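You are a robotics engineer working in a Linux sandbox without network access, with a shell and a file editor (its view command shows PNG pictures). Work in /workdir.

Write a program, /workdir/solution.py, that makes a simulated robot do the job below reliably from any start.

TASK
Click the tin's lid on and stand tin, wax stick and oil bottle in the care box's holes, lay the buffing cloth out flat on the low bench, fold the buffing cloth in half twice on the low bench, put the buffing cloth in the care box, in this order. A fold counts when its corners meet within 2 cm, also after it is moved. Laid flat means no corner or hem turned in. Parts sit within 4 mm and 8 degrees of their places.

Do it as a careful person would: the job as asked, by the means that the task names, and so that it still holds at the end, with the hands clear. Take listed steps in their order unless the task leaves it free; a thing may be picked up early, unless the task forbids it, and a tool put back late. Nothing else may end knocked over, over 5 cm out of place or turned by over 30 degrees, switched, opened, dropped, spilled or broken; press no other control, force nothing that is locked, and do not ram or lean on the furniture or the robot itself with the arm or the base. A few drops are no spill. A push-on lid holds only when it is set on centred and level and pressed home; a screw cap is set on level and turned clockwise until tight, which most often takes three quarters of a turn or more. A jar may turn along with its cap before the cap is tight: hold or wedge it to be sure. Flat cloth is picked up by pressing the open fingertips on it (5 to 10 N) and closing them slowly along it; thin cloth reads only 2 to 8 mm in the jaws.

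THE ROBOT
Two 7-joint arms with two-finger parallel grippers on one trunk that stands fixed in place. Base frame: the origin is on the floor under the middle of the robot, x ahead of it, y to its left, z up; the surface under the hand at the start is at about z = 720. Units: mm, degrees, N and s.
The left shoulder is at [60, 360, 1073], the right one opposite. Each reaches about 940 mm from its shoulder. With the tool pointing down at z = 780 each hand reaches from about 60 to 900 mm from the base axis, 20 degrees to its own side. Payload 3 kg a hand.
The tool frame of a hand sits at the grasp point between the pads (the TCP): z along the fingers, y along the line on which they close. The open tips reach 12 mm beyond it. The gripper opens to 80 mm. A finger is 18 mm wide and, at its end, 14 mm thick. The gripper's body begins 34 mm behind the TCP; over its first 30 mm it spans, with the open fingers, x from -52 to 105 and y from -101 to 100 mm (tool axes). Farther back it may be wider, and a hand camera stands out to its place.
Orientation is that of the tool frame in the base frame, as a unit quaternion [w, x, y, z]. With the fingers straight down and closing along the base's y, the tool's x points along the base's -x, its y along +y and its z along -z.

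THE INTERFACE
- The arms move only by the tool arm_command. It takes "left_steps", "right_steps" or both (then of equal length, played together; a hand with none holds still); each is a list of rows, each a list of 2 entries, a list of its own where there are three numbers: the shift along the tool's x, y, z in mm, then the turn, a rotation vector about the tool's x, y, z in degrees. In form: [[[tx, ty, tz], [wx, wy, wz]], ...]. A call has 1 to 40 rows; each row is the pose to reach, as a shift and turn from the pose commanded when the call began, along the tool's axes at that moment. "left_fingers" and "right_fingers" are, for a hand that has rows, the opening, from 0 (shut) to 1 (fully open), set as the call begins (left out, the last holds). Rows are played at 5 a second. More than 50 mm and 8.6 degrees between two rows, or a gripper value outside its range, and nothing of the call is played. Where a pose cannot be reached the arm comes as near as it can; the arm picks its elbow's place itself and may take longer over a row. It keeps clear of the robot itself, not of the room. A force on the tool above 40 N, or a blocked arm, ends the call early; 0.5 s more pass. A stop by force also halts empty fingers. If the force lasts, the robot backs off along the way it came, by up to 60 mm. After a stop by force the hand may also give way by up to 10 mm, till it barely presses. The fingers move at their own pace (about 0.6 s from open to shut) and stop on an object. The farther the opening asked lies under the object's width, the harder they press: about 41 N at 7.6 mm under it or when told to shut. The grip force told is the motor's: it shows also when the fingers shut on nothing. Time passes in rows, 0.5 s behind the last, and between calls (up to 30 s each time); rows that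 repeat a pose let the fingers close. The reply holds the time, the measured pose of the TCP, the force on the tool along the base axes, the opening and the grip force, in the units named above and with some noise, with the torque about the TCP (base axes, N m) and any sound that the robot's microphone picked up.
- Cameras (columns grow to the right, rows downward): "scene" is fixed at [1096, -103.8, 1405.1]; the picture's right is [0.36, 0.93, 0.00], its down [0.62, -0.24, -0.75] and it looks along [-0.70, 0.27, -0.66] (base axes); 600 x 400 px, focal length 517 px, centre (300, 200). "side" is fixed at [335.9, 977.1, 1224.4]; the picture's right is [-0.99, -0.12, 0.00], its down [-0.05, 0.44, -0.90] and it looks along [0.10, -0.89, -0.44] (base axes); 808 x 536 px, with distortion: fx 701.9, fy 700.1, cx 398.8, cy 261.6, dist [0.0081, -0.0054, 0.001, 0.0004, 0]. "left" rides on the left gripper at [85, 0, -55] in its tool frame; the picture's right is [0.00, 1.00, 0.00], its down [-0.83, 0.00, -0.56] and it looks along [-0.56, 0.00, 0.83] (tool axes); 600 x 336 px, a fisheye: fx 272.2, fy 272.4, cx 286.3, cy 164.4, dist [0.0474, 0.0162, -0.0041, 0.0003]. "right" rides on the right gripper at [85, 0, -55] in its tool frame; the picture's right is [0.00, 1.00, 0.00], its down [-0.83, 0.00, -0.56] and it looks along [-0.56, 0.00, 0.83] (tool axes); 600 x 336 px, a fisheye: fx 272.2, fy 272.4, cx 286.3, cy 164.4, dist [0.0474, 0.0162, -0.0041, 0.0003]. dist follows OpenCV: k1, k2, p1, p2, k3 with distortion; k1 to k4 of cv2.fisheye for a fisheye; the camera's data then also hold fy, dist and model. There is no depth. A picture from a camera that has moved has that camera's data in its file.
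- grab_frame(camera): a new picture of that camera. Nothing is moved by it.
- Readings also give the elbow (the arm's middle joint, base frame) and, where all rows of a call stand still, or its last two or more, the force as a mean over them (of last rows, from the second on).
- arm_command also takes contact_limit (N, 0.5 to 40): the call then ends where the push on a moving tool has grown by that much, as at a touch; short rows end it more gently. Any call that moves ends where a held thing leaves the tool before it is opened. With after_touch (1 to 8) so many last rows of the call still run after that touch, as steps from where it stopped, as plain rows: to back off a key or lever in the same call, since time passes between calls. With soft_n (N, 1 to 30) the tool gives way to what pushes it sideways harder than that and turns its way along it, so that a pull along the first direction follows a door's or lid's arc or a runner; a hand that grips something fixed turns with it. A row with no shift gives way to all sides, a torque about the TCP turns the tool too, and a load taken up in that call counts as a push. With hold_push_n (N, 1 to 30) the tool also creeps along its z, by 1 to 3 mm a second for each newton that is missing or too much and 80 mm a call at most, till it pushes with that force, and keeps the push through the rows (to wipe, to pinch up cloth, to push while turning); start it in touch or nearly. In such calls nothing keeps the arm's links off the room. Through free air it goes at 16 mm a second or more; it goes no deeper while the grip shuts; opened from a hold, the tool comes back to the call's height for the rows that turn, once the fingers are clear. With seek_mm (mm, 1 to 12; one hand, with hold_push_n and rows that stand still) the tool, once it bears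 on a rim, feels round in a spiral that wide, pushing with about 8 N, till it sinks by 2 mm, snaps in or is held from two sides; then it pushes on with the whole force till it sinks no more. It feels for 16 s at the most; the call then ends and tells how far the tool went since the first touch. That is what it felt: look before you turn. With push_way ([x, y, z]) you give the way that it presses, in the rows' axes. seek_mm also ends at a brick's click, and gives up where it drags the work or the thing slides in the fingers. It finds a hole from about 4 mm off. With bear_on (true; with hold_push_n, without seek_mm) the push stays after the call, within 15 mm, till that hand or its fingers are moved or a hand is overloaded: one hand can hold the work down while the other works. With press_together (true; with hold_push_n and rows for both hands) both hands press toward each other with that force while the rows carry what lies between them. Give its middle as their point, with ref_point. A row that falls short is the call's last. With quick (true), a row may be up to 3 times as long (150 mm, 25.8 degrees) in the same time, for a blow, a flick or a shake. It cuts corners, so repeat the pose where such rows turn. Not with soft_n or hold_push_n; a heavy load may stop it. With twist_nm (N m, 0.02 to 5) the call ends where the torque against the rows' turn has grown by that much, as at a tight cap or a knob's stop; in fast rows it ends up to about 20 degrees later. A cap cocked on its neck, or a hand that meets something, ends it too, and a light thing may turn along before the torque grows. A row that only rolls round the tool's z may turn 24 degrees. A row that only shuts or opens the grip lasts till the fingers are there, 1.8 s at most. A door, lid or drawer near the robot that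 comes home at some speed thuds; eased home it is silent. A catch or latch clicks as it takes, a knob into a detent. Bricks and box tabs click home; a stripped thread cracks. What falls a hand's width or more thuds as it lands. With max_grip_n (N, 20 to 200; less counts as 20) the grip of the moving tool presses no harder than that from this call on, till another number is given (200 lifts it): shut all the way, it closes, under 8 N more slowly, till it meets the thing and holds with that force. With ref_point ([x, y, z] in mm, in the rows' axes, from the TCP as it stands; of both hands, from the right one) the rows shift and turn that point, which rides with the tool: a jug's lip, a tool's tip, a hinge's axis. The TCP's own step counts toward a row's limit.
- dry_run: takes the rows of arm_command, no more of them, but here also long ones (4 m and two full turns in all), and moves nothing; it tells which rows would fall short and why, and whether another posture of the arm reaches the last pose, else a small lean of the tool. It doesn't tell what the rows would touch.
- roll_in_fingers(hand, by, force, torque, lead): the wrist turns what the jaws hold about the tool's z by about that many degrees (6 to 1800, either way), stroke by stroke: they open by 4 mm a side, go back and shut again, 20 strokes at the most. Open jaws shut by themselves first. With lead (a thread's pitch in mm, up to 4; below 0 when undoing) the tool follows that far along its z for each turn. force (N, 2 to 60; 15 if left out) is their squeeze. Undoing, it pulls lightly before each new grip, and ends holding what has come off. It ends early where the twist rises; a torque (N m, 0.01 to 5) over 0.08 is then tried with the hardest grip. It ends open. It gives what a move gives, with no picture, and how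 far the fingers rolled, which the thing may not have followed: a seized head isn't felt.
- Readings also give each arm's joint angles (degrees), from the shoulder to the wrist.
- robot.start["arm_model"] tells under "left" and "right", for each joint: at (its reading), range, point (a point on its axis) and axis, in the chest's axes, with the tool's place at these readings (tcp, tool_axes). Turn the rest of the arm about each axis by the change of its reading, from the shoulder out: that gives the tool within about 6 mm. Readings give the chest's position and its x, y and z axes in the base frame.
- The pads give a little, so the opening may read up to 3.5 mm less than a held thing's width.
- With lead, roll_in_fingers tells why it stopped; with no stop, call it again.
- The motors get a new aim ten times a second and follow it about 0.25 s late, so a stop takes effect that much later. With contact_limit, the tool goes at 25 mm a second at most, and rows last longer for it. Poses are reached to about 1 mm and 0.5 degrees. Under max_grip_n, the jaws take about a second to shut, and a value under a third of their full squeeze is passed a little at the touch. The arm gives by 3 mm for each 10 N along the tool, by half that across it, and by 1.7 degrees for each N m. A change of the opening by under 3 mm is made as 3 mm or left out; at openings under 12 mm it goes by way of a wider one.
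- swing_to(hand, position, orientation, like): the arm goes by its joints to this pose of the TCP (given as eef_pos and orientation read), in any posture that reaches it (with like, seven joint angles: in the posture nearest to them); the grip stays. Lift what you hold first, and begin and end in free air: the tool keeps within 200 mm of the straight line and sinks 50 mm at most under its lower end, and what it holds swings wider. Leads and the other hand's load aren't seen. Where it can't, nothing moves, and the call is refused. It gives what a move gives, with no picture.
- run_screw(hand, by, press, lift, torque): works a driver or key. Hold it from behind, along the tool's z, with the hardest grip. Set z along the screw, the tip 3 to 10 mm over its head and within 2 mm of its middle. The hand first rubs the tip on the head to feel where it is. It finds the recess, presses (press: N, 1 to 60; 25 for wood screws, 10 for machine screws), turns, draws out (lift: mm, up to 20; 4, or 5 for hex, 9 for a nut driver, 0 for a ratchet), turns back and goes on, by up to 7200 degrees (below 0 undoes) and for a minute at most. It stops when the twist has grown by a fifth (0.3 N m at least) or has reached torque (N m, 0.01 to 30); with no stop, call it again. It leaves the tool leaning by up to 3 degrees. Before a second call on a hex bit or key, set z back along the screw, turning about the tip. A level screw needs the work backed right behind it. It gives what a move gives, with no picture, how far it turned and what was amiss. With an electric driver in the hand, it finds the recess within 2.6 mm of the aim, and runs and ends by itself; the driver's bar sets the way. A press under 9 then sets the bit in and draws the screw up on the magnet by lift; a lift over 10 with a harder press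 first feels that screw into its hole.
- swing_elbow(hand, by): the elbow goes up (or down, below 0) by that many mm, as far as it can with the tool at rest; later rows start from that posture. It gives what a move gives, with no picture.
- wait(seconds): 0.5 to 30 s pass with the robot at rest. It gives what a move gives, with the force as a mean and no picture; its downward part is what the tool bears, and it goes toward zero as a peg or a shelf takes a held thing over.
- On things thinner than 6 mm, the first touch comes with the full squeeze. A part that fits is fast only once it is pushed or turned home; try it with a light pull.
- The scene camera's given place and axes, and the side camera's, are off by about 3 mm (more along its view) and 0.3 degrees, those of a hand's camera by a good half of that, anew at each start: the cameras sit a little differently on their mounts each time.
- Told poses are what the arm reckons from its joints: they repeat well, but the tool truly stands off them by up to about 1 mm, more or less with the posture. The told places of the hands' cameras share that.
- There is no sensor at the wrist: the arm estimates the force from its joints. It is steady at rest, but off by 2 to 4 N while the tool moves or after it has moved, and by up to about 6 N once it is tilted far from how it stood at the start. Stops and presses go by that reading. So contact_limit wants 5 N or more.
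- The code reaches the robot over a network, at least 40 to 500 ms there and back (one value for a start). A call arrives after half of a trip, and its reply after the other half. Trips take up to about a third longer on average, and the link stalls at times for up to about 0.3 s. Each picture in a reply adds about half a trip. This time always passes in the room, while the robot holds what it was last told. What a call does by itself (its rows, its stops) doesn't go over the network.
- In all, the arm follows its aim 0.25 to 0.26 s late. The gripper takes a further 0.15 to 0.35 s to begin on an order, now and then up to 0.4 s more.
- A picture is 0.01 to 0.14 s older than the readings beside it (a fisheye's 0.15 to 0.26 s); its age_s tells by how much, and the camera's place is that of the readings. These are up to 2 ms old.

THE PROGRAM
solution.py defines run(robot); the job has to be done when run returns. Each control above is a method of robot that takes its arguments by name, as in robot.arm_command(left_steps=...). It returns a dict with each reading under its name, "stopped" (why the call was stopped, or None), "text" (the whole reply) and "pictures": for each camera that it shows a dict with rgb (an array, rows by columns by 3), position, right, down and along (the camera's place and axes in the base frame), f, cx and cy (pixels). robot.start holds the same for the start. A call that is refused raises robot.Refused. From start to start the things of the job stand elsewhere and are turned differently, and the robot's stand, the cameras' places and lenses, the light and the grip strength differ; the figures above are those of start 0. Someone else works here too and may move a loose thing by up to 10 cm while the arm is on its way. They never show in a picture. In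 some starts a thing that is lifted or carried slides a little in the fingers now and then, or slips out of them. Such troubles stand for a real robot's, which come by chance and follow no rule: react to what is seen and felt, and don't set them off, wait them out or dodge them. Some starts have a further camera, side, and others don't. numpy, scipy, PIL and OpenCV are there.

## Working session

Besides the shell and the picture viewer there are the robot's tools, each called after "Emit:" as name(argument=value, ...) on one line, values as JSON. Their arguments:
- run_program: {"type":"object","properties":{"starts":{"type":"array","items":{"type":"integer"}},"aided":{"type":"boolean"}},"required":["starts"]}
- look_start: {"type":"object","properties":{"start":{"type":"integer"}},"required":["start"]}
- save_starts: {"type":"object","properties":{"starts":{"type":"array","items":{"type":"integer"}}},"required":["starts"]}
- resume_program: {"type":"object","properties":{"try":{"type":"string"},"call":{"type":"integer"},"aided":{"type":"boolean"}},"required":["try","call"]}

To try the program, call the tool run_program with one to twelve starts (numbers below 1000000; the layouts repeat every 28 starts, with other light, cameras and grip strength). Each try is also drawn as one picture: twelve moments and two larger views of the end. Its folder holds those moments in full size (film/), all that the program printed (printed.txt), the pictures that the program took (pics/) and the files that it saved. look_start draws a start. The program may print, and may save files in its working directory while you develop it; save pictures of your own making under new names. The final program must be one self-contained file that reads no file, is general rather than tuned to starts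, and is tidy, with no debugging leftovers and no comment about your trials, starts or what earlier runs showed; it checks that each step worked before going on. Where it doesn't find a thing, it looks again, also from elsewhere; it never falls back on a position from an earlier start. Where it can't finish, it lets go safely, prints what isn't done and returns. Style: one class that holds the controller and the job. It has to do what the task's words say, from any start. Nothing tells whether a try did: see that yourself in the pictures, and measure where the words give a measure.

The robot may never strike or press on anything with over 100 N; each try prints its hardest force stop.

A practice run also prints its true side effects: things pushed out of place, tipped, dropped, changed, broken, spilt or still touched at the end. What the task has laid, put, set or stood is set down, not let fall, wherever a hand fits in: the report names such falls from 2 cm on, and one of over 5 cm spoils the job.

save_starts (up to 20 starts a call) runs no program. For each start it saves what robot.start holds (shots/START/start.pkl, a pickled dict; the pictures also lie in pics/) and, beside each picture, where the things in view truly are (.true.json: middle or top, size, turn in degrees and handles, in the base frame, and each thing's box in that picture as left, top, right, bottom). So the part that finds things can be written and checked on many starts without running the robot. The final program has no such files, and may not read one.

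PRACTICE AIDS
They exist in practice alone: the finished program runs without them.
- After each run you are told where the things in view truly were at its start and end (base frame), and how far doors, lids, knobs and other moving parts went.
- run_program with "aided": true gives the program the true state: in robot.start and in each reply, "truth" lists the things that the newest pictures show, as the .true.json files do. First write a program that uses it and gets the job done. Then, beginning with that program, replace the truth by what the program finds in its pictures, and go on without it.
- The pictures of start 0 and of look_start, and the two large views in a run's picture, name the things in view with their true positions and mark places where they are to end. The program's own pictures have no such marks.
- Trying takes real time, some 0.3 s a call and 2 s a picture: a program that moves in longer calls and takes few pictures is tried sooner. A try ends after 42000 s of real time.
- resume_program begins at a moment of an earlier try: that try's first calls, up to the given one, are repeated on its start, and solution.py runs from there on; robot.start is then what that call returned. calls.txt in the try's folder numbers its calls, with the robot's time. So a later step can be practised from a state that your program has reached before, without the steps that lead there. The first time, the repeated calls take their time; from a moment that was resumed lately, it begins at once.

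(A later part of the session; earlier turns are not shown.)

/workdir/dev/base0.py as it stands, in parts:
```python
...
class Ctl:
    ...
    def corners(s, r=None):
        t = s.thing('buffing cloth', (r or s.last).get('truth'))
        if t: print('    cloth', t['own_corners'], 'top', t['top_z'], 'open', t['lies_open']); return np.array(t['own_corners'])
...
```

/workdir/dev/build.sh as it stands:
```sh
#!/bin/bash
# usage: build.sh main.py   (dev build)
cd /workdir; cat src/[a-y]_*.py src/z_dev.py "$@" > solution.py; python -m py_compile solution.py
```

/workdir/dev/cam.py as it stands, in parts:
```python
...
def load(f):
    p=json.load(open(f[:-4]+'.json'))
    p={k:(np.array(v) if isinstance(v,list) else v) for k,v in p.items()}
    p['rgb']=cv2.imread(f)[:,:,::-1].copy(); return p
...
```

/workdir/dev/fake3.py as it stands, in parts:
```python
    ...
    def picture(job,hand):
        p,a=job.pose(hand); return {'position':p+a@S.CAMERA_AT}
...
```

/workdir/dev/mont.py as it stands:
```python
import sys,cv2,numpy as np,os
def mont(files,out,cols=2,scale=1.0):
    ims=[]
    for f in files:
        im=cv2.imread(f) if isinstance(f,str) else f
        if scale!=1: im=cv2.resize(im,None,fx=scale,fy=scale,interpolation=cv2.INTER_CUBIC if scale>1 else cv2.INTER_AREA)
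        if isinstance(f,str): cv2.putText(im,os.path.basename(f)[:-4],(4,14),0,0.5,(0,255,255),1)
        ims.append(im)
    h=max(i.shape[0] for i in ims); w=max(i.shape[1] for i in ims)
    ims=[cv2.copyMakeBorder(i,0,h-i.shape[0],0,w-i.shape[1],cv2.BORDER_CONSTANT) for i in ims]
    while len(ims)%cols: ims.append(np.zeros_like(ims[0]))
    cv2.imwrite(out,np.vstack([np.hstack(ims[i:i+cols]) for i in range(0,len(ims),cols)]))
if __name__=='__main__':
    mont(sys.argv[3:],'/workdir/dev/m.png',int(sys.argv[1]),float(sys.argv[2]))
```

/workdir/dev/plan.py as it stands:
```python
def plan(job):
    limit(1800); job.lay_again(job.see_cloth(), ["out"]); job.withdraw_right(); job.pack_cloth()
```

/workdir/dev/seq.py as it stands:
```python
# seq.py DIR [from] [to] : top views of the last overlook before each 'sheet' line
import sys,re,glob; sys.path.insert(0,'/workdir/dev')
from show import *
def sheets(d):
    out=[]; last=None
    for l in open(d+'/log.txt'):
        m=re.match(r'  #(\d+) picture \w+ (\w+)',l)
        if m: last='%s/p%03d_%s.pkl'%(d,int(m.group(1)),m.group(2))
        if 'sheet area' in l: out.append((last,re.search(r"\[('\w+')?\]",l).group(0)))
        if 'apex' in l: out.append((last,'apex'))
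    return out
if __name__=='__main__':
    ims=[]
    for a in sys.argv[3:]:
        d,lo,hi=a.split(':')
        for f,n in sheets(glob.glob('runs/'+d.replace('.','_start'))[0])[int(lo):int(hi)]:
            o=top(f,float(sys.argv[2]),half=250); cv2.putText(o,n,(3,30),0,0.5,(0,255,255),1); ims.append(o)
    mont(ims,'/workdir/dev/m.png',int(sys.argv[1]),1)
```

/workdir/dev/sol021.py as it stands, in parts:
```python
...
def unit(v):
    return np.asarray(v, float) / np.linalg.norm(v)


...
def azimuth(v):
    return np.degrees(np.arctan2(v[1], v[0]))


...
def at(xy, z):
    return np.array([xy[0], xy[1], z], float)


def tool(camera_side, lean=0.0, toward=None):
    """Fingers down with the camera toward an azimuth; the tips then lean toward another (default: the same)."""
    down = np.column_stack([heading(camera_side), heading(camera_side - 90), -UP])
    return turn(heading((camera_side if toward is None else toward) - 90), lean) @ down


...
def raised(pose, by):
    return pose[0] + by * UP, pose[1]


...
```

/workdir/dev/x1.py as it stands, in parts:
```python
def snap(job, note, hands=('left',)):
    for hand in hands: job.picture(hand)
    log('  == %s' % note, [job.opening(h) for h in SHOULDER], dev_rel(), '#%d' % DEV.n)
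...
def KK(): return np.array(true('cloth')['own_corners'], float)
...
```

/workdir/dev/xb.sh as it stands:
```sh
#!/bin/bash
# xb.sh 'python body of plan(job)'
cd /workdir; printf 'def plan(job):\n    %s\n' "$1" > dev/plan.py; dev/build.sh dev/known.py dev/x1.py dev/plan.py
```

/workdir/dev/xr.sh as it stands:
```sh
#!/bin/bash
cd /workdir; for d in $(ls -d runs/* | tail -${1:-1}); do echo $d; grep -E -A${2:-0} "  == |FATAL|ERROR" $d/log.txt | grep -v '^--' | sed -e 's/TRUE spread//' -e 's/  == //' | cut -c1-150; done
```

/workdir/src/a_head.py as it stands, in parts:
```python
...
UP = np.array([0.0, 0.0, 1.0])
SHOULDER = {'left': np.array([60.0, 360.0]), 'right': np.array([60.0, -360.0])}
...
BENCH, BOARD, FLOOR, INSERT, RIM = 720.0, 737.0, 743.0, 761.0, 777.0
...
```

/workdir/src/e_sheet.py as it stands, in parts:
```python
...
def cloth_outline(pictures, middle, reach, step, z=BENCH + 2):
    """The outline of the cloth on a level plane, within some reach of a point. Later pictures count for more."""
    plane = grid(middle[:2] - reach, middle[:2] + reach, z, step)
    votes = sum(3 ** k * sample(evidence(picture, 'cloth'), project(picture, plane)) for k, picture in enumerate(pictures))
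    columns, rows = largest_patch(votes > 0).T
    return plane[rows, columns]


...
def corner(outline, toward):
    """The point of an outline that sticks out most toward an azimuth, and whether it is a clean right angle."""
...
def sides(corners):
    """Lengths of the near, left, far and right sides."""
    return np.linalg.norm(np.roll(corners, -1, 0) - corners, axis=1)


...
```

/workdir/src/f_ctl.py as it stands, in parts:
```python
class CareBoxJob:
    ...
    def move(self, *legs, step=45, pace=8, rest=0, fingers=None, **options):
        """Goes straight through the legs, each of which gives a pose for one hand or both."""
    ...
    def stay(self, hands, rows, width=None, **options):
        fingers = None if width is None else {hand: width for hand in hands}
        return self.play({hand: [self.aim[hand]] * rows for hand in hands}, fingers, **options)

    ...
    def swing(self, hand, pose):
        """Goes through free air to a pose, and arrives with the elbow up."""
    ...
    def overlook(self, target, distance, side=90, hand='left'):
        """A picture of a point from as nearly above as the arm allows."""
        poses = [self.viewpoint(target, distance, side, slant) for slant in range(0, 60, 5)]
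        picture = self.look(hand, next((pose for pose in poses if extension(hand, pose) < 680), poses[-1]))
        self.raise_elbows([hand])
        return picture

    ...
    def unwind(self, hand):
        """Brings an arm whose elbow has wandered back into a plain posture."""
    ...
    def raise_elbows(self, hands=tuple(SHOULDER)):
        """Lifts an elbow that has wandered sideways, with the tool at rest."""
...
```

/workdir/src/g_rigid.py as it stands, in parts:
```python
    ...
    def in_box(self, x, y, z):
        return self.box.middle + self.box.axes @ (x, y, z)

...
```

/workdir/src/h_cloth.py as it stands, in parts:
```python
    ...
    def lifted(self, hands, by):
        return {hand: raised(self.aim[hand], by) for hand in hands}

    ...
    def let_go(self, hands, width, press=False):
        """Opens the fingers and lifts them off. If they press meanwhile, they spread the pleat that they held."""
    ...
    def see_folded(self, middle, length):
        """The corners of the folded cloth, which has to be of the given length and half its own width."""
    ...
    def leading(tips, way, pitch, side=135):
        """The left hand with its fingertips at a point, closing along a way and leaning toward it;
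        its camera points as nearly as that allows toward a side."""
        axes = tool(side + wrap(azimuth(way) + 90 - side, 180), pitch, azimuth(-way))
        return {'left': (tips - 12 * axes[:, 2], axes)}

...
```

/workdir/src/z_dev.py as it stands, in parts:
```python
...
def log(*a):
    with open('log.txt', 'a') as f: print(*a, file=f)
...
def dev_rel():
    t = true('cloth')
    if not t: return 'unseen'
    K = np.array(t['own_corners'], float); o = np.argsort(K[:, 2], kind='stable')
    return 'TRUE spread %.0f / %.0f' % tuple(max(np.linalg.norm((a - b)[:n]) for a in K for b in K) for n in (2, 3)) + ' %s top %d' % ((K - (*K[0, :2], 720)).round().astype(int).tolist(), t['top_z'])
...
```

```bash
cd /workdir; cat dev/rawm.py; cat dev/show.py | head -30; cat dev/calib.py
```

```text
import sys,pickle,cv2,os; sys.path.insert(0,'/workdir/dev')
from mont import mont
ims=[]
for f in sys.argv[3:]:
    o=pickle.load(open(f,'rb'))['pic']['rgb'][:,:,::-1].copy(); cv2.putText(o,f.split('/')[-2][4:]+' '+os.path.basename(f)[1:-4],(3,14),0,0.5,(0,255,255),1); ims.append(o)
mont(ims,'/workdir/dev/m.png',int(sys.argv[1]),float(sys.argv[2]))
import sys,pickle,glob,os; sys.path.insert(0,'/workdir/dev')
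import numpy as np,cv2
from base1 import ortho,project
from mont import mont
def th(d,name):
    for t in d['truth'] or []:
        if t['name']==name and 'centre' in t: return t
def top(f,res=1.6,z=722,half=290):
    d=pickle.load(open(f,'rb')); t=th(d,'buffing cloth'); c=np.array(t['centre'])
    x0,y0=c[0]-half,c[1]-half
    o=ortho(d['pic'],x0,x0+2*half,y0,y0+2*half,z,res)[:,:,::-1].copy()
    for k in t['own_corners']: cv2.circle(o,(int((k[1]-y0)/res),int((k[0]-x0)/res)),3,(0,0,255),-1)
    cv2.putText(o,f.split('/')[-2][4:]+' '+os.path.basename(f)[1:-4]+' %.2f'%t['lies_open'],(3,14),0,0.5,(0,255,255),1)
    return o
def raw(f):
    d=pickle.load(open(f,'rb')); t=th(d,'buffing cloth'); o=d['pic']['rgb'][:,:,::-1].copy()
    if t:
      for k in project(d['pic'],np.array(t['own_corners'])): cv2.circle(o,tuple(int(v) for v in np.clip(k,-999,999)),2,(0,0,255),-1)
    cv2.putText(o,f.split('/')[-2][4:]+' '+os.path.basename(f)[1:-4],(3,14),0,0.5,(0,255,255),1)
    return o
if __name__=='__main__':
    mode,cols,sc=sys.argv[1],int(sys.argv[2]),float(sys.argv[3])
    mont([top(f,sc) if mode=='top' else raw(f) for f in sys.argv[4:]],'/workdir/dev/m.png',cols,1 if mode=='top' else sc)
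import sys,glob,re; sys.path.insert(0,'/workdir/dev'); sys.path.insert(0,'/workdir')
from seq import *
import solution as S
S.log=lambda *a:None
def prep(D):
    L=D['last']; w,x,y,z=L['left_orientation']; pose=(np.array(L['left_eef_pos']),S.Rotation.from_quat([x,y,z,w]).as_matrix())
    return S.prepare(D['pic'],D['white'],pose,L['left_opening'],None),pose
if __name__=='__main__':
  for d in sorted(sum((glob.glob(f'runs/{r}_*') for r in sys.argv[1:]),[])):
    L=open(d+'/log.txt').read().split('\n')
    for i,l in enumerate(L):
        if '== grip' not in l: continue
        n=[re.match(r'  #(\d+) picture',x) for x in L[i-3:i]]; n=[m for m in n if m]
        if not n: continue
        f=glob.glob(f'{d}/p{int(n[-1].group(1)):03d}_*.pkl')[0]; D=pickle.load(open(f,'rb')); pic,pose=prep(D)
        prev=[re.search(r'at \[\s*(\S+)\s+(\S+)\s+(\S+?)\]',x) for x in L[:i] if 'hold_p' in x]
        p=np.array([float(v) for v in prev[-1].groups()]); tips=pose[0]+12*pose[1][:,2]; inward=S.unit(S.at(tips-p,0)); along=np.cross(inward,S.UP)
        out=[]
        for back in (20,14,8,2,-6,-14):
            pts=np.array([S.at(p-back*inward+a*along,723) for a in range(-30,31,3)])
            e=S.sample(S.evidence(pic,'cloth'),S.project(pic,pts[None]))[0]; out.append('%2d/%2d'%((e>0).sum(),(e<0).sum()))
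        print(d[5:8],os.path.basename(f)[1:4],'moved',(tips-p).round(),out,l[5:95])
```

```bash
cd /workdir; python dev/show.py raw 3 0.8 runs/057_start218/p0{82,88,94}_*.pkl runs/057_start218/p1{00,06,12}_*.pkl
```

```text
(no output)
```

View /workdir/dev/m.png

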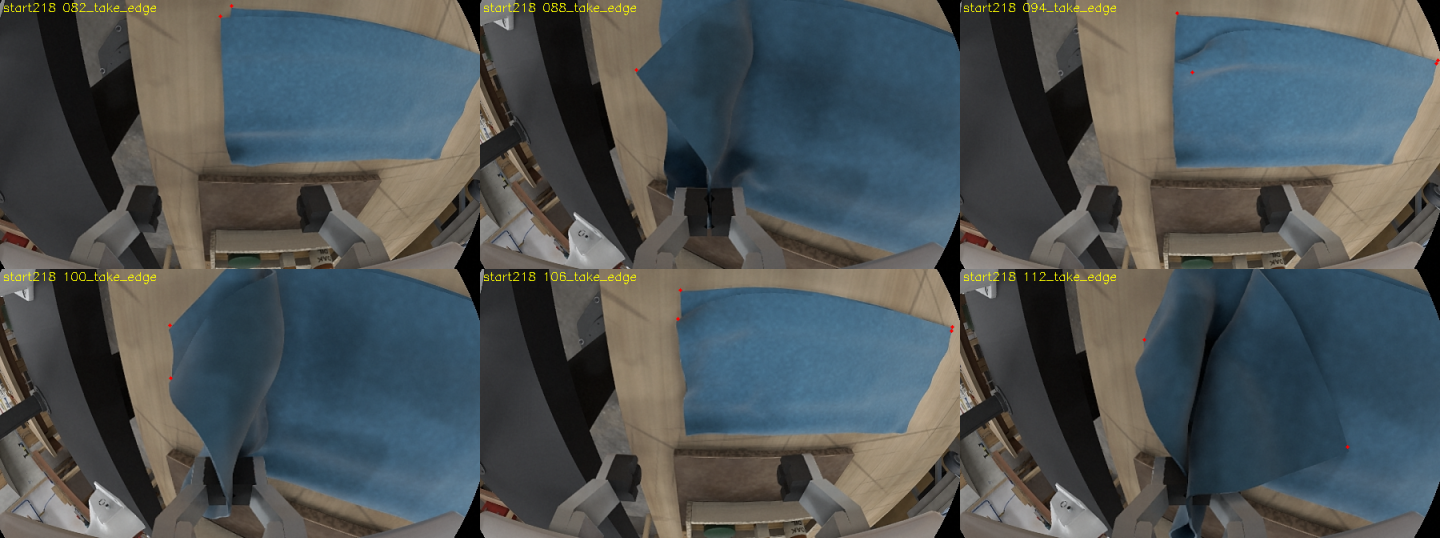

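```bash
cd /workdir; cat dev/f1stat.py; python dev/f1stat.py 2>&1 | tail -45 | cut -c1-160
```

```text
import glob,re,pickle,sys,numpy as np
for d in sorted(sum((glob.glob(f'runs/{r}_*') for r in sys.argv[1:]),[])):
    last=None; var=''
    for line in open(d+'/log.txt'):
        m=re.match(r'\s+#(\d+) picture',line)
        if m: last=int(m.group(1))
        if '== variant' in line: var=re.findall(r"'(?:path1|leave1)': '(\w+)'",line)
        if '== folded 350' in line:
            f=glob.glob(f'{d}/p{last:03d}_*.pkl')[0]
            t=[t for t in pickle.load(open(f,'rb'))['truth'] if t['name']=='buffing cloth' and 'centre' in t][0]
            K=np.array(t['own_corners'],float); K=K[np.argsort(K[:,0])]
            out=[]
            for P in (K[:2],K[2:]):
                P=P[np.argsort(P[:,2],kind='stable')]; out.append(f'bottom {P[0,:2].astype(int).tolist()} top-bottom {(P[1]-P[0]).astype(int).tolist()}')
            print(d[5:],var,' | '.join(out),'top',t['top_z'],re.search(r'\[.*?\] stray \d+',line).group(0))
```

```bash
cd /workdir; python dev/f1stat.py 015 021 022 057 2>&1 | cut -c1-170
```

```text
021_start168 [] bottom [345, 389] top-bottom [-1, 12, 2] | bottom [696, 388] top-bottom [6, 10, 4] top 736.0 [173. 354. 171. 360.] stray 4
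021_start168 [] bottom [341, 393] top-bottom [6, 3, 2] | bottom [696, 388] top-bottom [5, 8, 1] top 737.0 [167. 354. 170. 361.] stray 6
021_start171 [] bottom [345, 439] top-bottom [0, 7, 1] | bottom [695, 437] top-bottom [6, 9, 6] top 734.0 [173. 354. 171. 359.] stray 4
021_start171 [] bottom [345, 441] top-bottom [2, 6, 5] | bottom [696, 438] top-bottom [7, 12, 1] top 735.0 [172. 352. 172. 359.] stray 3
021_start172 [] bottom [347, 389] top-bottom [-2, 7, 3] | bottom [695, 382] top-bottom [7, 13, 2] top 736.0 [172. 355. 171. 363.] stray 4
021_start177 [] bottom [346, 491] top-bottom [1, 5, 1] | bottom [695, 484] top-bottom [9, 6, 1] top 734.0 [172. 351. 171. 357.] stray 4
021_start185 [] bottom [346, 290] top-bottom [-1, 5, 2] | bottom [694, 288] top-bottom [8, 9, 3] top 735.0 [170. 354. 171. 363.] stray 5
021_start188 [] bottom [350, 445] top-bottom [-2, 6, 1] | bottom [701, 440] top-bottom [2, 8, 2] top 736.0 [172. 352. 172. 360.] stray 3
021_start188 [] bottom [350, 440] top-bottom [-3, 3, 2] | bottom [702, 439] top-bottom [1, 2, 2] top 734.0 [170. 351. 171. 359.] stray 5
021_start191 [] bottom [346, 391] top-bottom [1, 6, 1] | bottom [696, 390] top-bottom [4, 7, 5] top 733.0 [175. 352. 173. 361.] stray 4
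021_start191 [] bottom [345, 391] top-bottom [3, 7, 1] | bottom [695, 390] top-bottom [5, 6, 1] top 735.0 [172. 348. 171. 361.] stray 5
022_start198 ['steep', 'flat'] bottom [343, 436] top-bottom [4, 21, 0] | bottom [695, 433] top-bottom [5, 12, 0] top 736.0 [150. 363. 150. 361.] stray 4
022_start200 ['taut', 'sweep'] bottom [347, 391] top-bottom [3, 7, 4] | bottom [699, 390] top-bottom [1, 1, 9] top 733.0 [172. 348. 168. 359.] stray 4
022_start200 ['taut', 'flat'] bottom [348, 392] top-bottom [0, 4, 2] | bottom [697, 390] top-bottom [-2, 5, 3] top 729.0 [172. 344. 172. 357.] stray 5
022_start202 ['steep', 'flat'] bottom [364, 329] top-bottom [-17, 16, 9] | bottom [699, 340] top-bottom [-3, 4, 12] top 733.0 [172. 354. 174. 361.] stray 4
022_start204 ['steep', 'flat'] bottom [347, 445] top-bottom [0, 4, 1] | bottom [695, 443] top-bottom [8, 7, 2] top 734.0 [175. 354. 175. 359.] stray 5
022_start204 ['steep', 'flat'] bottom [345, 445] top-bottom [2, 5, 2] | bottom [699, 443] top-bottom [3, 6, 5] top 731.0 [178. 354. 176. 359.] stray 3
022_start205 ['taut', 'sweep'] bottom [349, 489] top-bottom [-1, 7, 3] | bottom [701, 483] top-bottom [-1, 8, 3] top 735.0 [173. 350. 169. 363.] stray 4
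022_start207 ['steep', 'flat'] bottom [341, 347] top-bottom [2, 3, 1] | bottom [697, 348] top-bottom [2, 4, 2] top 732.0 [173. 357. 174. 362.] stray 6
022_start209 ['taut', 'flat'] bottom [347, 339] top-bottom [-1, 9, 1] | bottom [697, 336] top-bottom [3, 10, 4] top 735.0 [174. 353. 175. 360.] stray 3
022_start209 ['steep', 'flat'] bottom [346, 346] top-bottom [0, 6, 1] | bottom [697, 343] top-bottom [4, 9, 0] top 734.0 [174. 349. 173. 362.] stray 4
022_start209 ['steep', 'sweep'] bottom [346, 346] top-bottom [-1, 6, 2] | bottom [695, 345] top-bottom [5, 7, 1] top 735.0 [174. 350. 170. 363.] stray 5
022_start213 ['taut', 'sweep'] bottom [347, 286] top-bottom [-1, 9, 2] | bottom [694, 287] top-bottom [6, 9, 2] top 736.0 [173. 349. 169. 360.] stray 5
022_start213 ['taut', 'flat'] bottom [346, 288] top-bottom [0, 6, 4] | bottom [693, 285] top-bottom [8, 12, 0] top 734.0 [174. 350. 172. 357.] stray 4
022_start213 ['taut', 'flat'] bottom [351, 289] top-bottom [-1, 6, 2] | bottom [697, 288] top-bottom [2, 9, 2] top 733.0 [173. 346. 173. 358.] stray 5
022_start216 ['steep', 'flat'] bottom [349, 445] top-bottom [-6, 5, 13] | bottom [698, 445] top-bottom [-4, 5, 1] top 734.0 [174. 351. 171. 352.] stray 5
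057_start218  bottom [339, 278] top-bottom [9, 10, 0] | bottom [700, 295] top-bottom [-5, 5, 3] top 740.0 [157. 354. 172. 351.] stray 9
```

```bash
cd /workdir; for r in 032 033 034 035 036 037 038 039 040 041 042 043 044 045 046 047; do grep -hE "== (grip|pinch|lift|held|up|try|case)" runs/${r}_*/log.txt | cut -c1-150 | sed "s/^/$r/"; done | head -70; sed -n 243,263p dev/x1.py | cut -c1-220
```

```text
032  == grip [3.6, 2.5] TRUE spread 320 / 321 [[0, 0, 20], [1, -17, 16], [317, -5, 1], [320, 6, 3]] top 755 #11
032  == lifted [43.6, 44.3] TRUE spread 42 / 44 [[0, 0, 20], [-28, -22, 15], [6, -9, 1], [7, 2, 5]] top 754 #22
033  == grip [2.9, 24.1] TRUE spread 348 / 348 [[0, 0, 7], [4, -5, 3], [342, 1, 1], [348, 10, 3]] top 747 #10
033  == lifted [43.6, 24.1] TRUE spread 36 / 36 [[0, 0, 7], [-12, -4, 7], [18, -4, 1], [23, 5, 3]] top 740 #18
034  == grip 34 -4 5 1 8 edge [348. 217.] [2.2, 24.1] TRUE spread 337 / 340 [[0, 0, 46], [3, -6, 41], [331, -5, 1], [337, 4, 3]] top 773 #12
034  == grip 28 -4 5 1 8 edge [351. 215.] [2.5, 24.1] TRUE spread 340 / 344 [[0, 0, 54], [3, -6, 51], [334, -5, 1], [340, 5, 3]] top 784 #25
034  == grip 34 -4 5 0 8 edge [354. 214.] [2.5, 24.1] TRUE spread 341 / 345 [[0, 0, 54], [3, -6, 40], [336, -5, 1], [341, 4, 3]] top 783 #36
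034  == grip 28 -4 8 0 8 edge [350. 214.] [2.5, 24.1] TRUE spread 343 / 346 [[0, 0, 58], [-4, -7, 47], [335, -7, 1], [339, 3, 3]] top 783 #47
034  == grip 40 -4 5 1 8 edge [343. 215.] [2.5, 24.1] TRUE spread 335 / 339 [[0, 0, 55], [-1, -5, 50], [330, -2, 1], [334, 8, 3]] top 784 #62
034  == grip 34 -4 5 1 8 edge [351. 212.] [2.9, 24.1] TRUE spread 346 / 346 [[0, 0, 24], [1, -10, 1], [339, 31, 1], [343, 41, 3]] top 786 #76
035  == grip 2 2.5 TRUE spread 291 / 295 [[0, 0, 53], [-5, -8, 52], [280, -8, 1], [286, 2, 3]] top 789
035  == grip 4 4.0 TRUE spread 57 / 111 [[0, 0, 98], [-4, -8, 96], [52, 5, 1], [27, -19, 59]] top 818
036  == grip 2 2.5 TRUE spread 266 / 267 [[0, 0, 17], [-15, 4, 33], [244, 11, 1], [250, 21, 3]] top 784
036  == grip 4 4.0 TRUE spread 139 / 144 [[0, 0, 44], [-5, 0, 41], [129, 36, 1], [84, 23, 81]] top 802
037  == grip 2 2.5 TRUE spread 280 / 281 [[0, 0, 16], [-18, 3, 31], [256, 10, 1], [261, 20, 3]] top 793
037  == grip 4 3.2 TRUE spread 105 / 105 [[0, 0, 3], [-15, 28, 3], [35, 88, 1], [39, 97, 3]] top 798
038  == grip 2 2.5 TRUE spread 271 / 272 [[0, 0, 25], [-14, 0, 35], [251, 7, 1], [256, 17, 3]] top 783
038  == grip 4 9.7 TRUE spread 14 / 15 [[0, 0, 6], [-10, -8, 7], [-9, -11, 1], [-3, -1, 4]] top 795
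039  == grip 2 2.5 TRUE spread 271 / 273 [[0, 0, 26], [-15, 1, 36], [249, 8, 1], [255, 18, 3]] top 783
039  == grip 4 9.7 TRUE spread 13 / 14 [[0, 0, 5], [-10, -9, 7], [-9, -10, 1], [-3, 0, 3]] top 797
040  == grip 2 1.8 TRUE spread 350 / 350 [[0, 0, 3], [1, -9, 1], [350, -7, 1], [258, -36, 5]] top 779
046  == grip 4 5.8 TRUE spread 15 / 15 [[0, 0, 5], [-11, -10, 7], [-9, -10, 1], [-3, 0, 4]] top 806
047  == grip [6.8, 24.1] TRUE spread 16 / 16 [[0, 0, 5], [-11, -11, 7], [-10, -10, 1], [-4, 0, 3]] top 806 #13
def pinches(job, cases, inset=75):
    corners = first_view(job); end = corners[1]
    for W, face, roll, drift, N in cases:
        job.move({'left': (at(end + (15, -60, 0), BENCH + 130), tool(90))}, rest=2, fingers={'left': 70})
        outline = cloth_outline([job.picture('left')], end + (20, -60, 0), 110, 1)
        end = corner(outline, 135).point
        near = outline[(abs(outline[:, 1] - end[1] + inset) < 12) & (outline[:, 0] < end[0] + 40)]
        edge = at(near.mean(0), BENCH + 16)
        pose = edge + (W / 2 + face, 0, 0), turn((0, -1, 0), roll) @ tool(90)
        xpinch(job, {'left': pose}, W, N, drift * heading(0) if drift else None)
        job.move(job.lifted(['left'], 30), rest=1)
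        snap(job, 'grip %s %s %s %s %s edge %s' % (W, face, roll, drift, N, edge[:2].round()))
        job.move(job.lifted(['left'], -44), step=15); job.let_go(['left'], 50)
def filmed(job, poses, width, plies):
    if plies == 2: return job.pinch(poses, width)
    job.press_on(poses, width); snap(job, 'pressed z %.1f' % job.pose('left')[0][2])
    for o in (width - 8, width - 16, width - 24):
        job.attempt(job.stay, poses, 2, o, hold_push_n=8); snap(job, 'step z %.1f' % job.pose('left')[0][2])
    if job.stay(poses, 2, 0, hold_push_n=8): job.stay(poses, 2, 0, hold_push_n=8)
    snap(job, 'shut z %.1f' % job.pose('left')[0][2])
    job.move(job.lifted(poses, 18), step=9, fingers=dict.fromkeys(poses, 0))
```

```bash
cd /workdir; cat >> dev/x1.py <<'E'
def tr(job, W, beside, roll, hold=84, N=8, press=True, where='hem', film=False):
    job.picture('left'); corners = job.see_folded(at(KK().mean(0) - (80, 80, 0), BENCH + 4), 175)
    job.unwind('left'); job.move({'left': (at(corners[1], 900), tool(180))})
    inward = unit(corners[0] - corners[1] + corners[3] - corners[2]); end = corners[1]; h = sides(corners)[1] - hold
    along = -job.leading(end, inward, 0)['left'][1][:, 0]
    job.move(job.leading(at(end + 65 * along + 8 * inward, BENCH + 135), inward, 0), rest=2, fingers={'left': 70})
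    outline = cloth_outline([job.picture('left')], end + 60 * along, 120, 1, BENCH + 6)
    end = corner(outline, azimuth(-inward - along)).point
    onward, inside = ((outline - end) @ np.array([along, inward]).T).T
    edge = at(end + h * along + inside[(abs(onward - h) < 14) & (inside < 25)].min() * inward, BENCH + 8)
    point = edge + (W / 2 - beside) * inward
    log('  == edge', edge.round(), KK().astype(int).tolist())
    poses = job.leading(point, inward, -roll)
    job.move({'left': raised(poses['left'], 42)}, {'left': raised(poses['left'], 2)}, step=30, fingers={'left': W})
    job.stay(poses, 6, hold_push_n=N)
    if job.stay(poses, 2, 0, hold_push_n=N): job.stay(poses, 2, 0, hold_push_n=N)
    job.move(job.lifted(poses, 18), step=9, fingers={'left': 0}); snap(job, 'shut')
    hang = 175 - (W - beside)
    job.move(job.leading(point + 20 * inward + 35 * UP, inward, 0), job.leading(point + 60 * inward + 90 * UP, inward, 0), step=20, rest=2); snap(job, 'lifted')
    if KK()[:, 2].min() < 724: return
    start = point + 0.8 * hang * inward; xe = -87 + hang + (W / 2 if press else 10)
    way, end = job.box.axes[:, 0], job.in_box(xe, -40 + hold - 87, FLOOR + 14); L = xe + 151
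    path = [(hang + 40, L), (hang - 10, L)] + [(a * hang, b * hang) for a, b in ((.81, .93), (.59, .65), (.37, .4), (.15, .17), (0, 0))]
    job.move(job.leading(at(start, 760 + hang + 20), inward, 0), job.leading(at(start, 1000), inward, 0), job.leading(at(end - L * way, 1000), way, 0), step=35, rest=2)
    job.raise_elbows(['left']); snap(job, 'hanging')
    job.move(*(job.leading(end + a * UP - b * way, way, 0) for a, b in path), step=20, rest=1); snap(job, 'down')
    job.let_go(['left'], W if press else 36, press)
    job.overlook(job.in_box(0, -40, FLOOR), 300); log('  == in box', dev_rel(), (KK() - job.box.middle).astype(int).tolist())
E
dev/xb.sh 'tr(job, 76, 3, 2.5)'
```

```text
(no output)
```

Emit:
resume_program(try="039_start213", call=222, aided=true)

```text
start 213: the program ran to its end; ended at 385 s after 15 calls; force stops 1, the hardest at 40 N; side effects: care cloth is still touched; picture: runs/058_start213/film.png
truly, at the start (base frame, mm): polish tin middle [407.0, 68.0, 754.0], turned -90.0 degrees; wax stick middle [545.0, 38.0, 768.0], turned -82.0 degrees; oil bottle middle [600.0, 38.0, 783.0], turned -90.0 degrees; polish lid middle [488.0, 38.0, 743.0], turned -90.0 degrees; buffing cloth middle [485.0, 270.0, 738.0], its own corners [[451.0, 365.0, 721.0], [489.0, 250.0, 721.0], [615.0, 134.0, 721.0], [400.0, 308.0, 721.0]], 27% lying open; low bench top [633.0, 240.0, 720.0], turned -90.0 degrees; care box top [500.0, -219.0, 743.0], turned -90.0 degrees; care box middle [500.0, -180.0, 757.0], turned -90.0 degrees; care kit board middle [500.0, -130.0, 735.0], turned -90.0 degrees; folded orange t-shirt middle [520.0, 711.0, 749.0], turned -89.0 degrees; folded orange t-shirt middle [526.0, 703.0, 729.0],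 turned -91.0 degrees
truly, at the end (base frame, mm): polish tin middle [434.0, -64.0, 760.0], turned 159.0 degrees; wax stick middle [510.0, -64.0, 774.0], turned -90.0 degrees; oil bottle middle [572.0, -64.0, 789.0], turned -90.0 degrees; polish lid middle [434.0, -64.0, 775.0], turned -106.0 degrees; buffing cloth middle [489.0, -20.0, 958.0], its own corners [[562.0, -63.0, 1000.0], [554.0, -56.0, 1009.0], [551.0, -67.0, 1000.0], [560.0, -62.0, 996.0]], 9% lying open; low bench top [633.0, 240.0, 720.0], turned -90.0 degrees; care box top [500.0, -220.0, 743.0], turned -90.0 degrees; care box middle [500.0, -181.0, 757.0], turned -90.0 degrees; care kit board middle [500.0, -130.0, 735.0], turned -90.0 degrees
truly, parts that move: first castor wheel turns from 0 (shut) to 360 (open) degrees: -0 at the start, -0 to -0 on the way, -0 at the end; first castor fork turns from 0 (shut) to 360 (open) degrees: 0 at the start, 0 to 0 on the way, 0 at the end
```

```bash
cd /workdir; dev/xr.sh; python dev/show.py raw 3 0.8 $(ls $(ls -d runs/* | tail -1)/p*.pkl | tail -6)
```

```text
runs/058_start213
folded 175 [177. 176. 169. 176.] stray 5  13 / 14 [[0, 0, 5], [-9, -7, 7], [-9, -10, 1], [-3, 0, 3]] top 739
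edge [624. 295. 728.] [[708, 298, 725], [699, 291, 727], [699, 288, 721], [705, 298, 723]]
shut [7.9, 24.1]  13 / 13 [[0, 0, 25], [-5, -5, 32], [2, -13, 24], [-2, -2, 21]] top 769 #12
lifted [7.9, 24.1]  13 / 13 [[0, 0, 105], [-7, -5, 112], [0, -13, 104], [-2, -1, 101]] top 848 #14
FATAL ^^^^^^^^^^^^^^^^^^^^^^^^^^^^^^^^^^^^^^^^^^^^^^^^^^^^^^^^^^^^^^^^^^^^^^^^^^^^^^^^^^^^^^^^^^^^^^^^^^^^^^^^^^^^^^^^
```

View /workdir/dev/m.png

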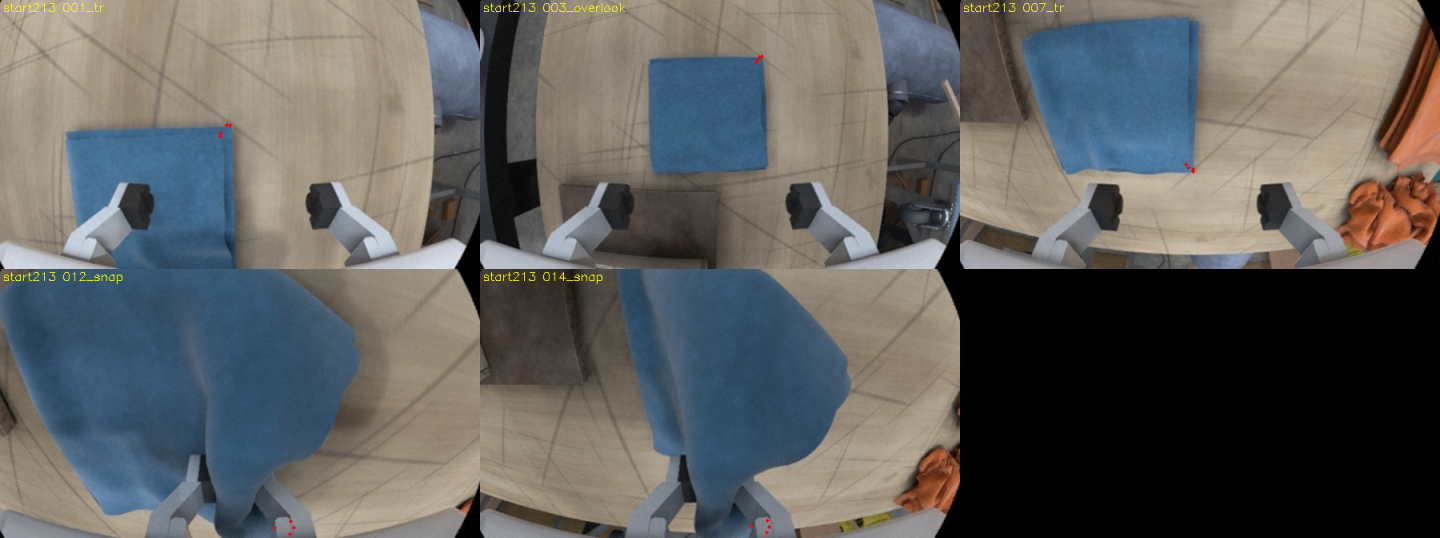

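```bash
cd /workdir; grep -E "^  #(4|5|6|8|9|10|11|13|15) " runs/058_start213/log.txt | cut -c1-330; grep -A8 FATAL runs/058_start213/log.txt | tail -3 | cut -c1-300
```

```text
  #4 l t=365.8 rt=1584 n=1 swing at [ 564.  167. 1000.] err [-0.1 -0.4 -0.3] 0.4 F [-1. -0. -0.] op 79.9 J [3, 4, 18, 126, -2, 51, -8]  
  #5 l t=367.2 rt=1588 n=4  at [530. 293. 901.] err [-0.6  0.4  0.6] 0.4 F [-1. -0.  0.] op 79.9 J [-3, 4, 11, 142, -2, 34, 10]  
  #6 l t=368.6 rt=1592 n=4  at [596. 288. 867.] err [0.1 0.7 0.3] 0.6 F [-1.  0.  2.] op 69.8 J [-2, 18, 9, 129, -5, 34, 14]  
  #8 l t=370.5 rt=1601 n=6  at [624. 262. 742.] err [-1.5  0.8 -0.2] 0.5 F [-0. -1.  2.] op 76.0 J [1, 38, 8, 119, -7, 23, 16]  
  #9 l t=372.3 rt=1619 n=6 hold_p at [624. 262. 734.] err [-1.7  0.6 -7.6] 0.4 F [-1.  0.  5.] op 76.0 J [1, 40, 8, 119, -7, 22, 16]  
  #10 l t=378.1 rt=1700 n=2 hold_p at [624. 262. 735.] err [0.9 0.  0.6] 0.6 F [-2.  1.  8.] op 8.6 J [1, 40, 8, 119, -6, 22, 15]  
  #11 l t=379.1 rt=1711 n=2  at [624. 261. 751.] err [-0.3 -0.2 -2.3] 0.2 F [-0. -0. -1.] op 7.9 J [0, 37, 8, 120, -6, 23, 15]  
  #13 l t=381.4 rt=1740 n=8  at [628. 200. 830.] err [-0.1 -0.   0.1] 0.3 F [-1. -2.  1.] op 7.9 J [8, 28, 8, 118, -7, 34, 23]  
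  #15 l t=385.0 rt=1788 n=23  at [ 492.  -20. 1011.] err [142.3 203.2  -1. ] 47.4 F [-1.  1.  2.] op 7.6 J [20, 9, 23, 117, -4, 55, 2]  {'left hand out of reach, approached as far as the arm can': 'row 14 (row 14: the arm would meet the other arm; short by 20.0 mm and 4.0 degrees)'}
    raise RuntimeError(stopped or 'an arm fell short')
RuntimeError: an arm fell short
```

View /workdir/runs/058_start213/film.png

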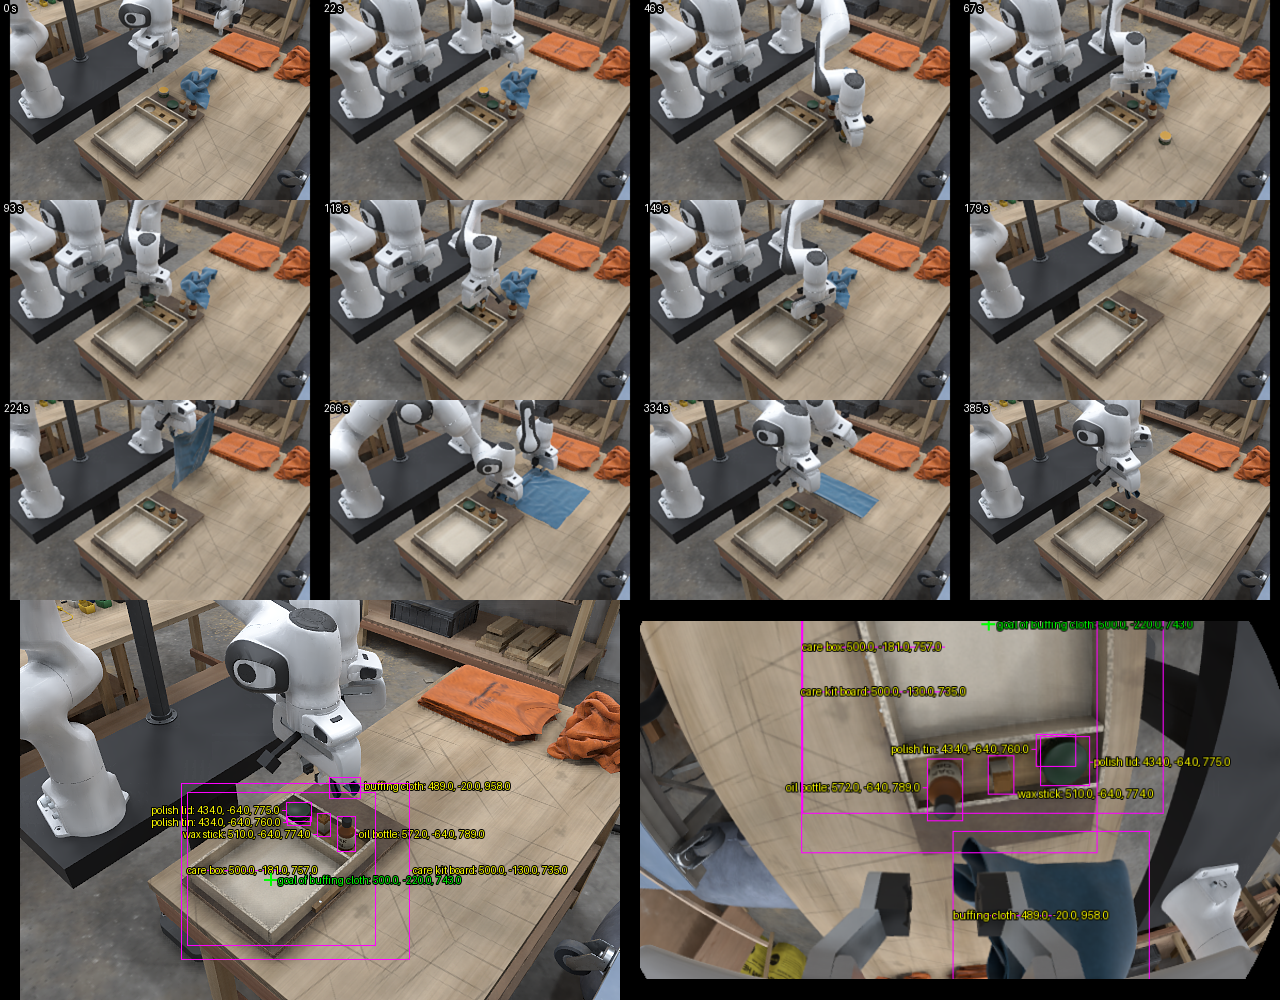

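```bash
cd /workdir; tail -4 runs/058_start213/calls.txt | cut -c1-100; python - <<'E'
s=open('/workdir/dev/x1.py').read()
s=s.replace("""    hang = 175 - (W - beside)
    job.move(job.leading(point + 20""","""    job.move(job.leading(point + 20""")
s=s.replace("""    if KK()[:, 2].min() < 724: return
""","""    if KK()[:, 2].min() < 724: return
    tl(job, point, inward, W, beside, hold, press)
def tl(job, point, inward, W, beside, hold=84, press=True):
    hang = 175 - (W - beside)
    job.swing('right', (at(SHOULDER['right'] + (300, -330), 1100), tool(180)))
""")
open('/workdir/dev/x1.py','w').write(s)
E
dev/xb.sh 'tl(job, np.array([624,260,728.]), heading(273), 76, 3)'
```

```text
234 379.2 s grab_frame
235 381.4 s arm_command
236 381.5 s grab_frame
237 385.0 s arm_command
```

Emit:
resume_program(try="058_start213", call=236, aided=true)

```text
start 213: the program ran to its end; ended at 402 s after 11 calls; force stops 0; side effects: none; picture: runs/059_start213/film.png
truly, at the start (base frame, mm): polish tin middle [407.0, 68.0, 754.0], turned -90.0 degrees; wax stick middle [545.0, 38.0, 768.0], turned -82.0 degrees; oil bottle middle [600.0, 38.0, 783.0], turned -90.0 degrees; polish lid middle [488.0, 38.0, 743.0], turned -90.0 degrees; buffing cloth middle [485.0, 270.0, 738.0], its own corners [[451.0, 365.0, 721.0], [489.0, 250.0, 721.0], [615.0, 134.0, 721.0], [400.0, 308.0, 721.0]], 27% lying open; low bench top [633.0, 240.0, 720.0], turned -90.0 degrees; care box top [500.0, -219.0, 743.0], turned -90.0 degrees; care box middle [500.0, -180.0, 757.0], turned -90.0 degrees; care kit board middle [500.0, -130.0, 735.0], turned -90.0 degrees; folded orange t-shirt middle [520.0, 711.0, 749.0], turned -89.0 degrees; folded orange t-shirt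 middle [526.0, 703.0, 729.0], turned -91.0 degrees
truly, at the end (base frame, mm): polish tin middle [434.0, -64.0, 760.0], turned 159.0 degrees; wax stick middle [510.0, -64.0, 774.0], turned -90.0 degrees; oil bottle middle [572.0, -64.0, 789.0], turned -90.0 degrees; polish lid middle [434.0, -64.0, 775.0], turned -106.0 degrees; buffing cloth middle [518.0, -220.0, 751.0], its own corners [[608.0, -296.0, 746.0], [604.0, -289.0, 748.0], [597.0, -291.0, 744.0], [607.0, -292.0, 744.0]], 23% lying open; low bench top [633.0, 240.0, 720.0], turned -90.0 degrees; care box top [500.0, -220.0, 743.0], turned -90.0 degrees; care box middle [500.0, -181.0, 757.0], turned -90.0 degrees; care kit board middle [500.0, -130.0, 735.0], turned -90.0 degrees
truly, parts that move: first castor wheel turns from 0 (shut) to 360 (open) degrees: -0 at the start, -0 to -0 on the way, -0 at the end
```

```bash
cd /workdir; dev/xr.sh; python dev/show.py raw 3 0.8 $(ls $(ls -d runs/* | tail -1)/p*.pkl | tail -6)
```

```text
runs/059_start213
hanging [7.2, 24.1]  11 / 16 [[0, 0, 282], [1, 11, 292], [-8, 6, 282], [0, 3, 278]] top 1030 #4
down [7.2, 24.1]  16 / 22 [[0, 0, 44], [-13, 7, 56], [-8, 4, 43], [2, 3, 41]] top 788 #6
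in box  12 / 12 [[0, 0, 26], [-4, 7, 28], [-11, 5, 24], [-1, 4, 24]] top 776 [[107, -115, 746], [103, -108, 748], [96, -110, 744], [106, -111, 744]]
```

View /workdir/dev/m.png

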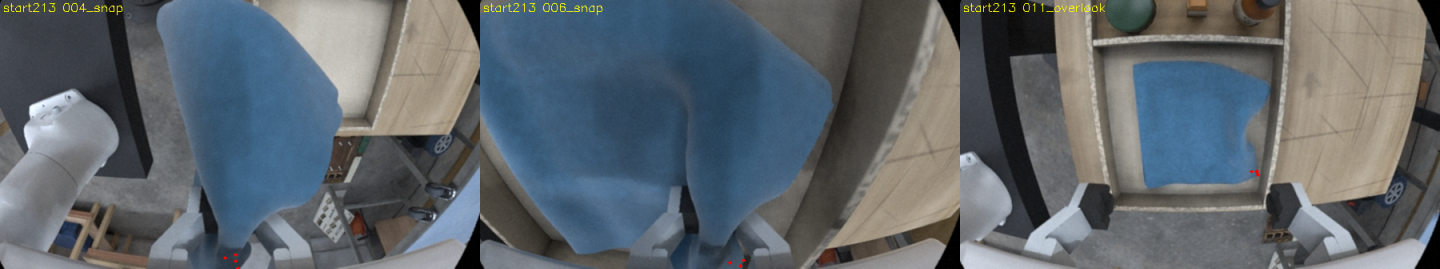

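```bash
cd /workdir; grep -E "^  #" runs/059_start213/log.txt | cut -c1-140; python - <<'E'
import cv2,pickle,glob
a=pickle.load(open('/workdir/runs/059_start213/p011_overlook.pkl','rb'))['pic']['rgb'][:,:,::-1]
a=cv2.resize(a[50:270,180:420],None,fx=3,fy=3,interpolation=cv2.INTER_CUBIC)
f=sorted(glob.glob('/workdir/runs/059_start213/film/*'))
print(f[-4:])
b=cv2.imread('/workdir/runs/059_start213/film.png')[600:1000,0:620]
b=cv2.resize(b,None,fx=660/400,fy=660/400)
import numpy as np
cv2.imwrite('/workdir/dev/m.png',np.hstack([a,b[:660]]))
E
```

```text
  #1 r t=384.4 rt=155 n=1 swing at [ 360. -690. 1100.] err [-0.4 -0.1  0.5] 0.3 F [ 0.  0. -1.] op 24.1 J [-48, -19, 0, 135, 0, 64, -48]  
  #2 l t=389.4 rt=199 n=22  at [ 350. -224. 1013.] err [ 0.5 -0.2  0.8] 0.6 F [-1. -1.  1.] op 7.2 J [34, 24, 34, 99, -15, 61, -17]  
  #3 l t=390.7 rt=206 n=1 elbow at [ 349. -224. 1013.] err [-0.2 -0.7  0.7] 0.3 F [-1. -0.  1.] op 7.2 J [49, 22, 16, 99, -7, 60, -22]  {'le
  #4 picture left snap 
  #5 l t=396.2 rt=261 n=24  at [ 553. -223.  768.] err [-0.7  0.5 -0.7] 0.4 F [-2. -0.  1.] op 7.2 J [43, 64, 11, 64, -12, 54, -35]  
  #6 picture left snap 
  #7 l t=397.8 rt=276 n=4 hold_p at [ 552. -223.  762.] err [-0.9  0.7 -6.5] 0.3 F [-0. -1.  1.] op 7.2 J [43, 65, 11, 63, -12, 53, -35]  
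  #8 l t=399.4 rt=285 n=2  at [ 552. -223.  763.] err [0.  0.1 0.1] 0.1 F [-0. -1.  1.] op 76.0 J [43, 65, 11, 63, -12, 53, -35]  
  #9 l t=400.7 rt=287 n=4  at [ 553. -224.  833.] err [ 0.3 -0.6  0.9] 0.1 F [-1. -0.  2.] op 76.0 J [42, 57, 12, 66, -12, 58, -35]  
  #10 l t=402.3 rt=289 n=5  at [ 500. -187.  951.] err [-0.  -0.7 -0. ] 0.1 F [-1.  2.  2.] op 79.9 J [46, 42, 10, 73, -15, 78, -31]  
  #11 picture left overlook 
['/workdir/runs/059_start213/film/08_402s.png', '/workdir/runs/059_start213/film/09_402s.png', '/workdir/runs/059_start213/film/10_402s.png', '/workdir/runs/059_start213/film/11_402s.png']
```

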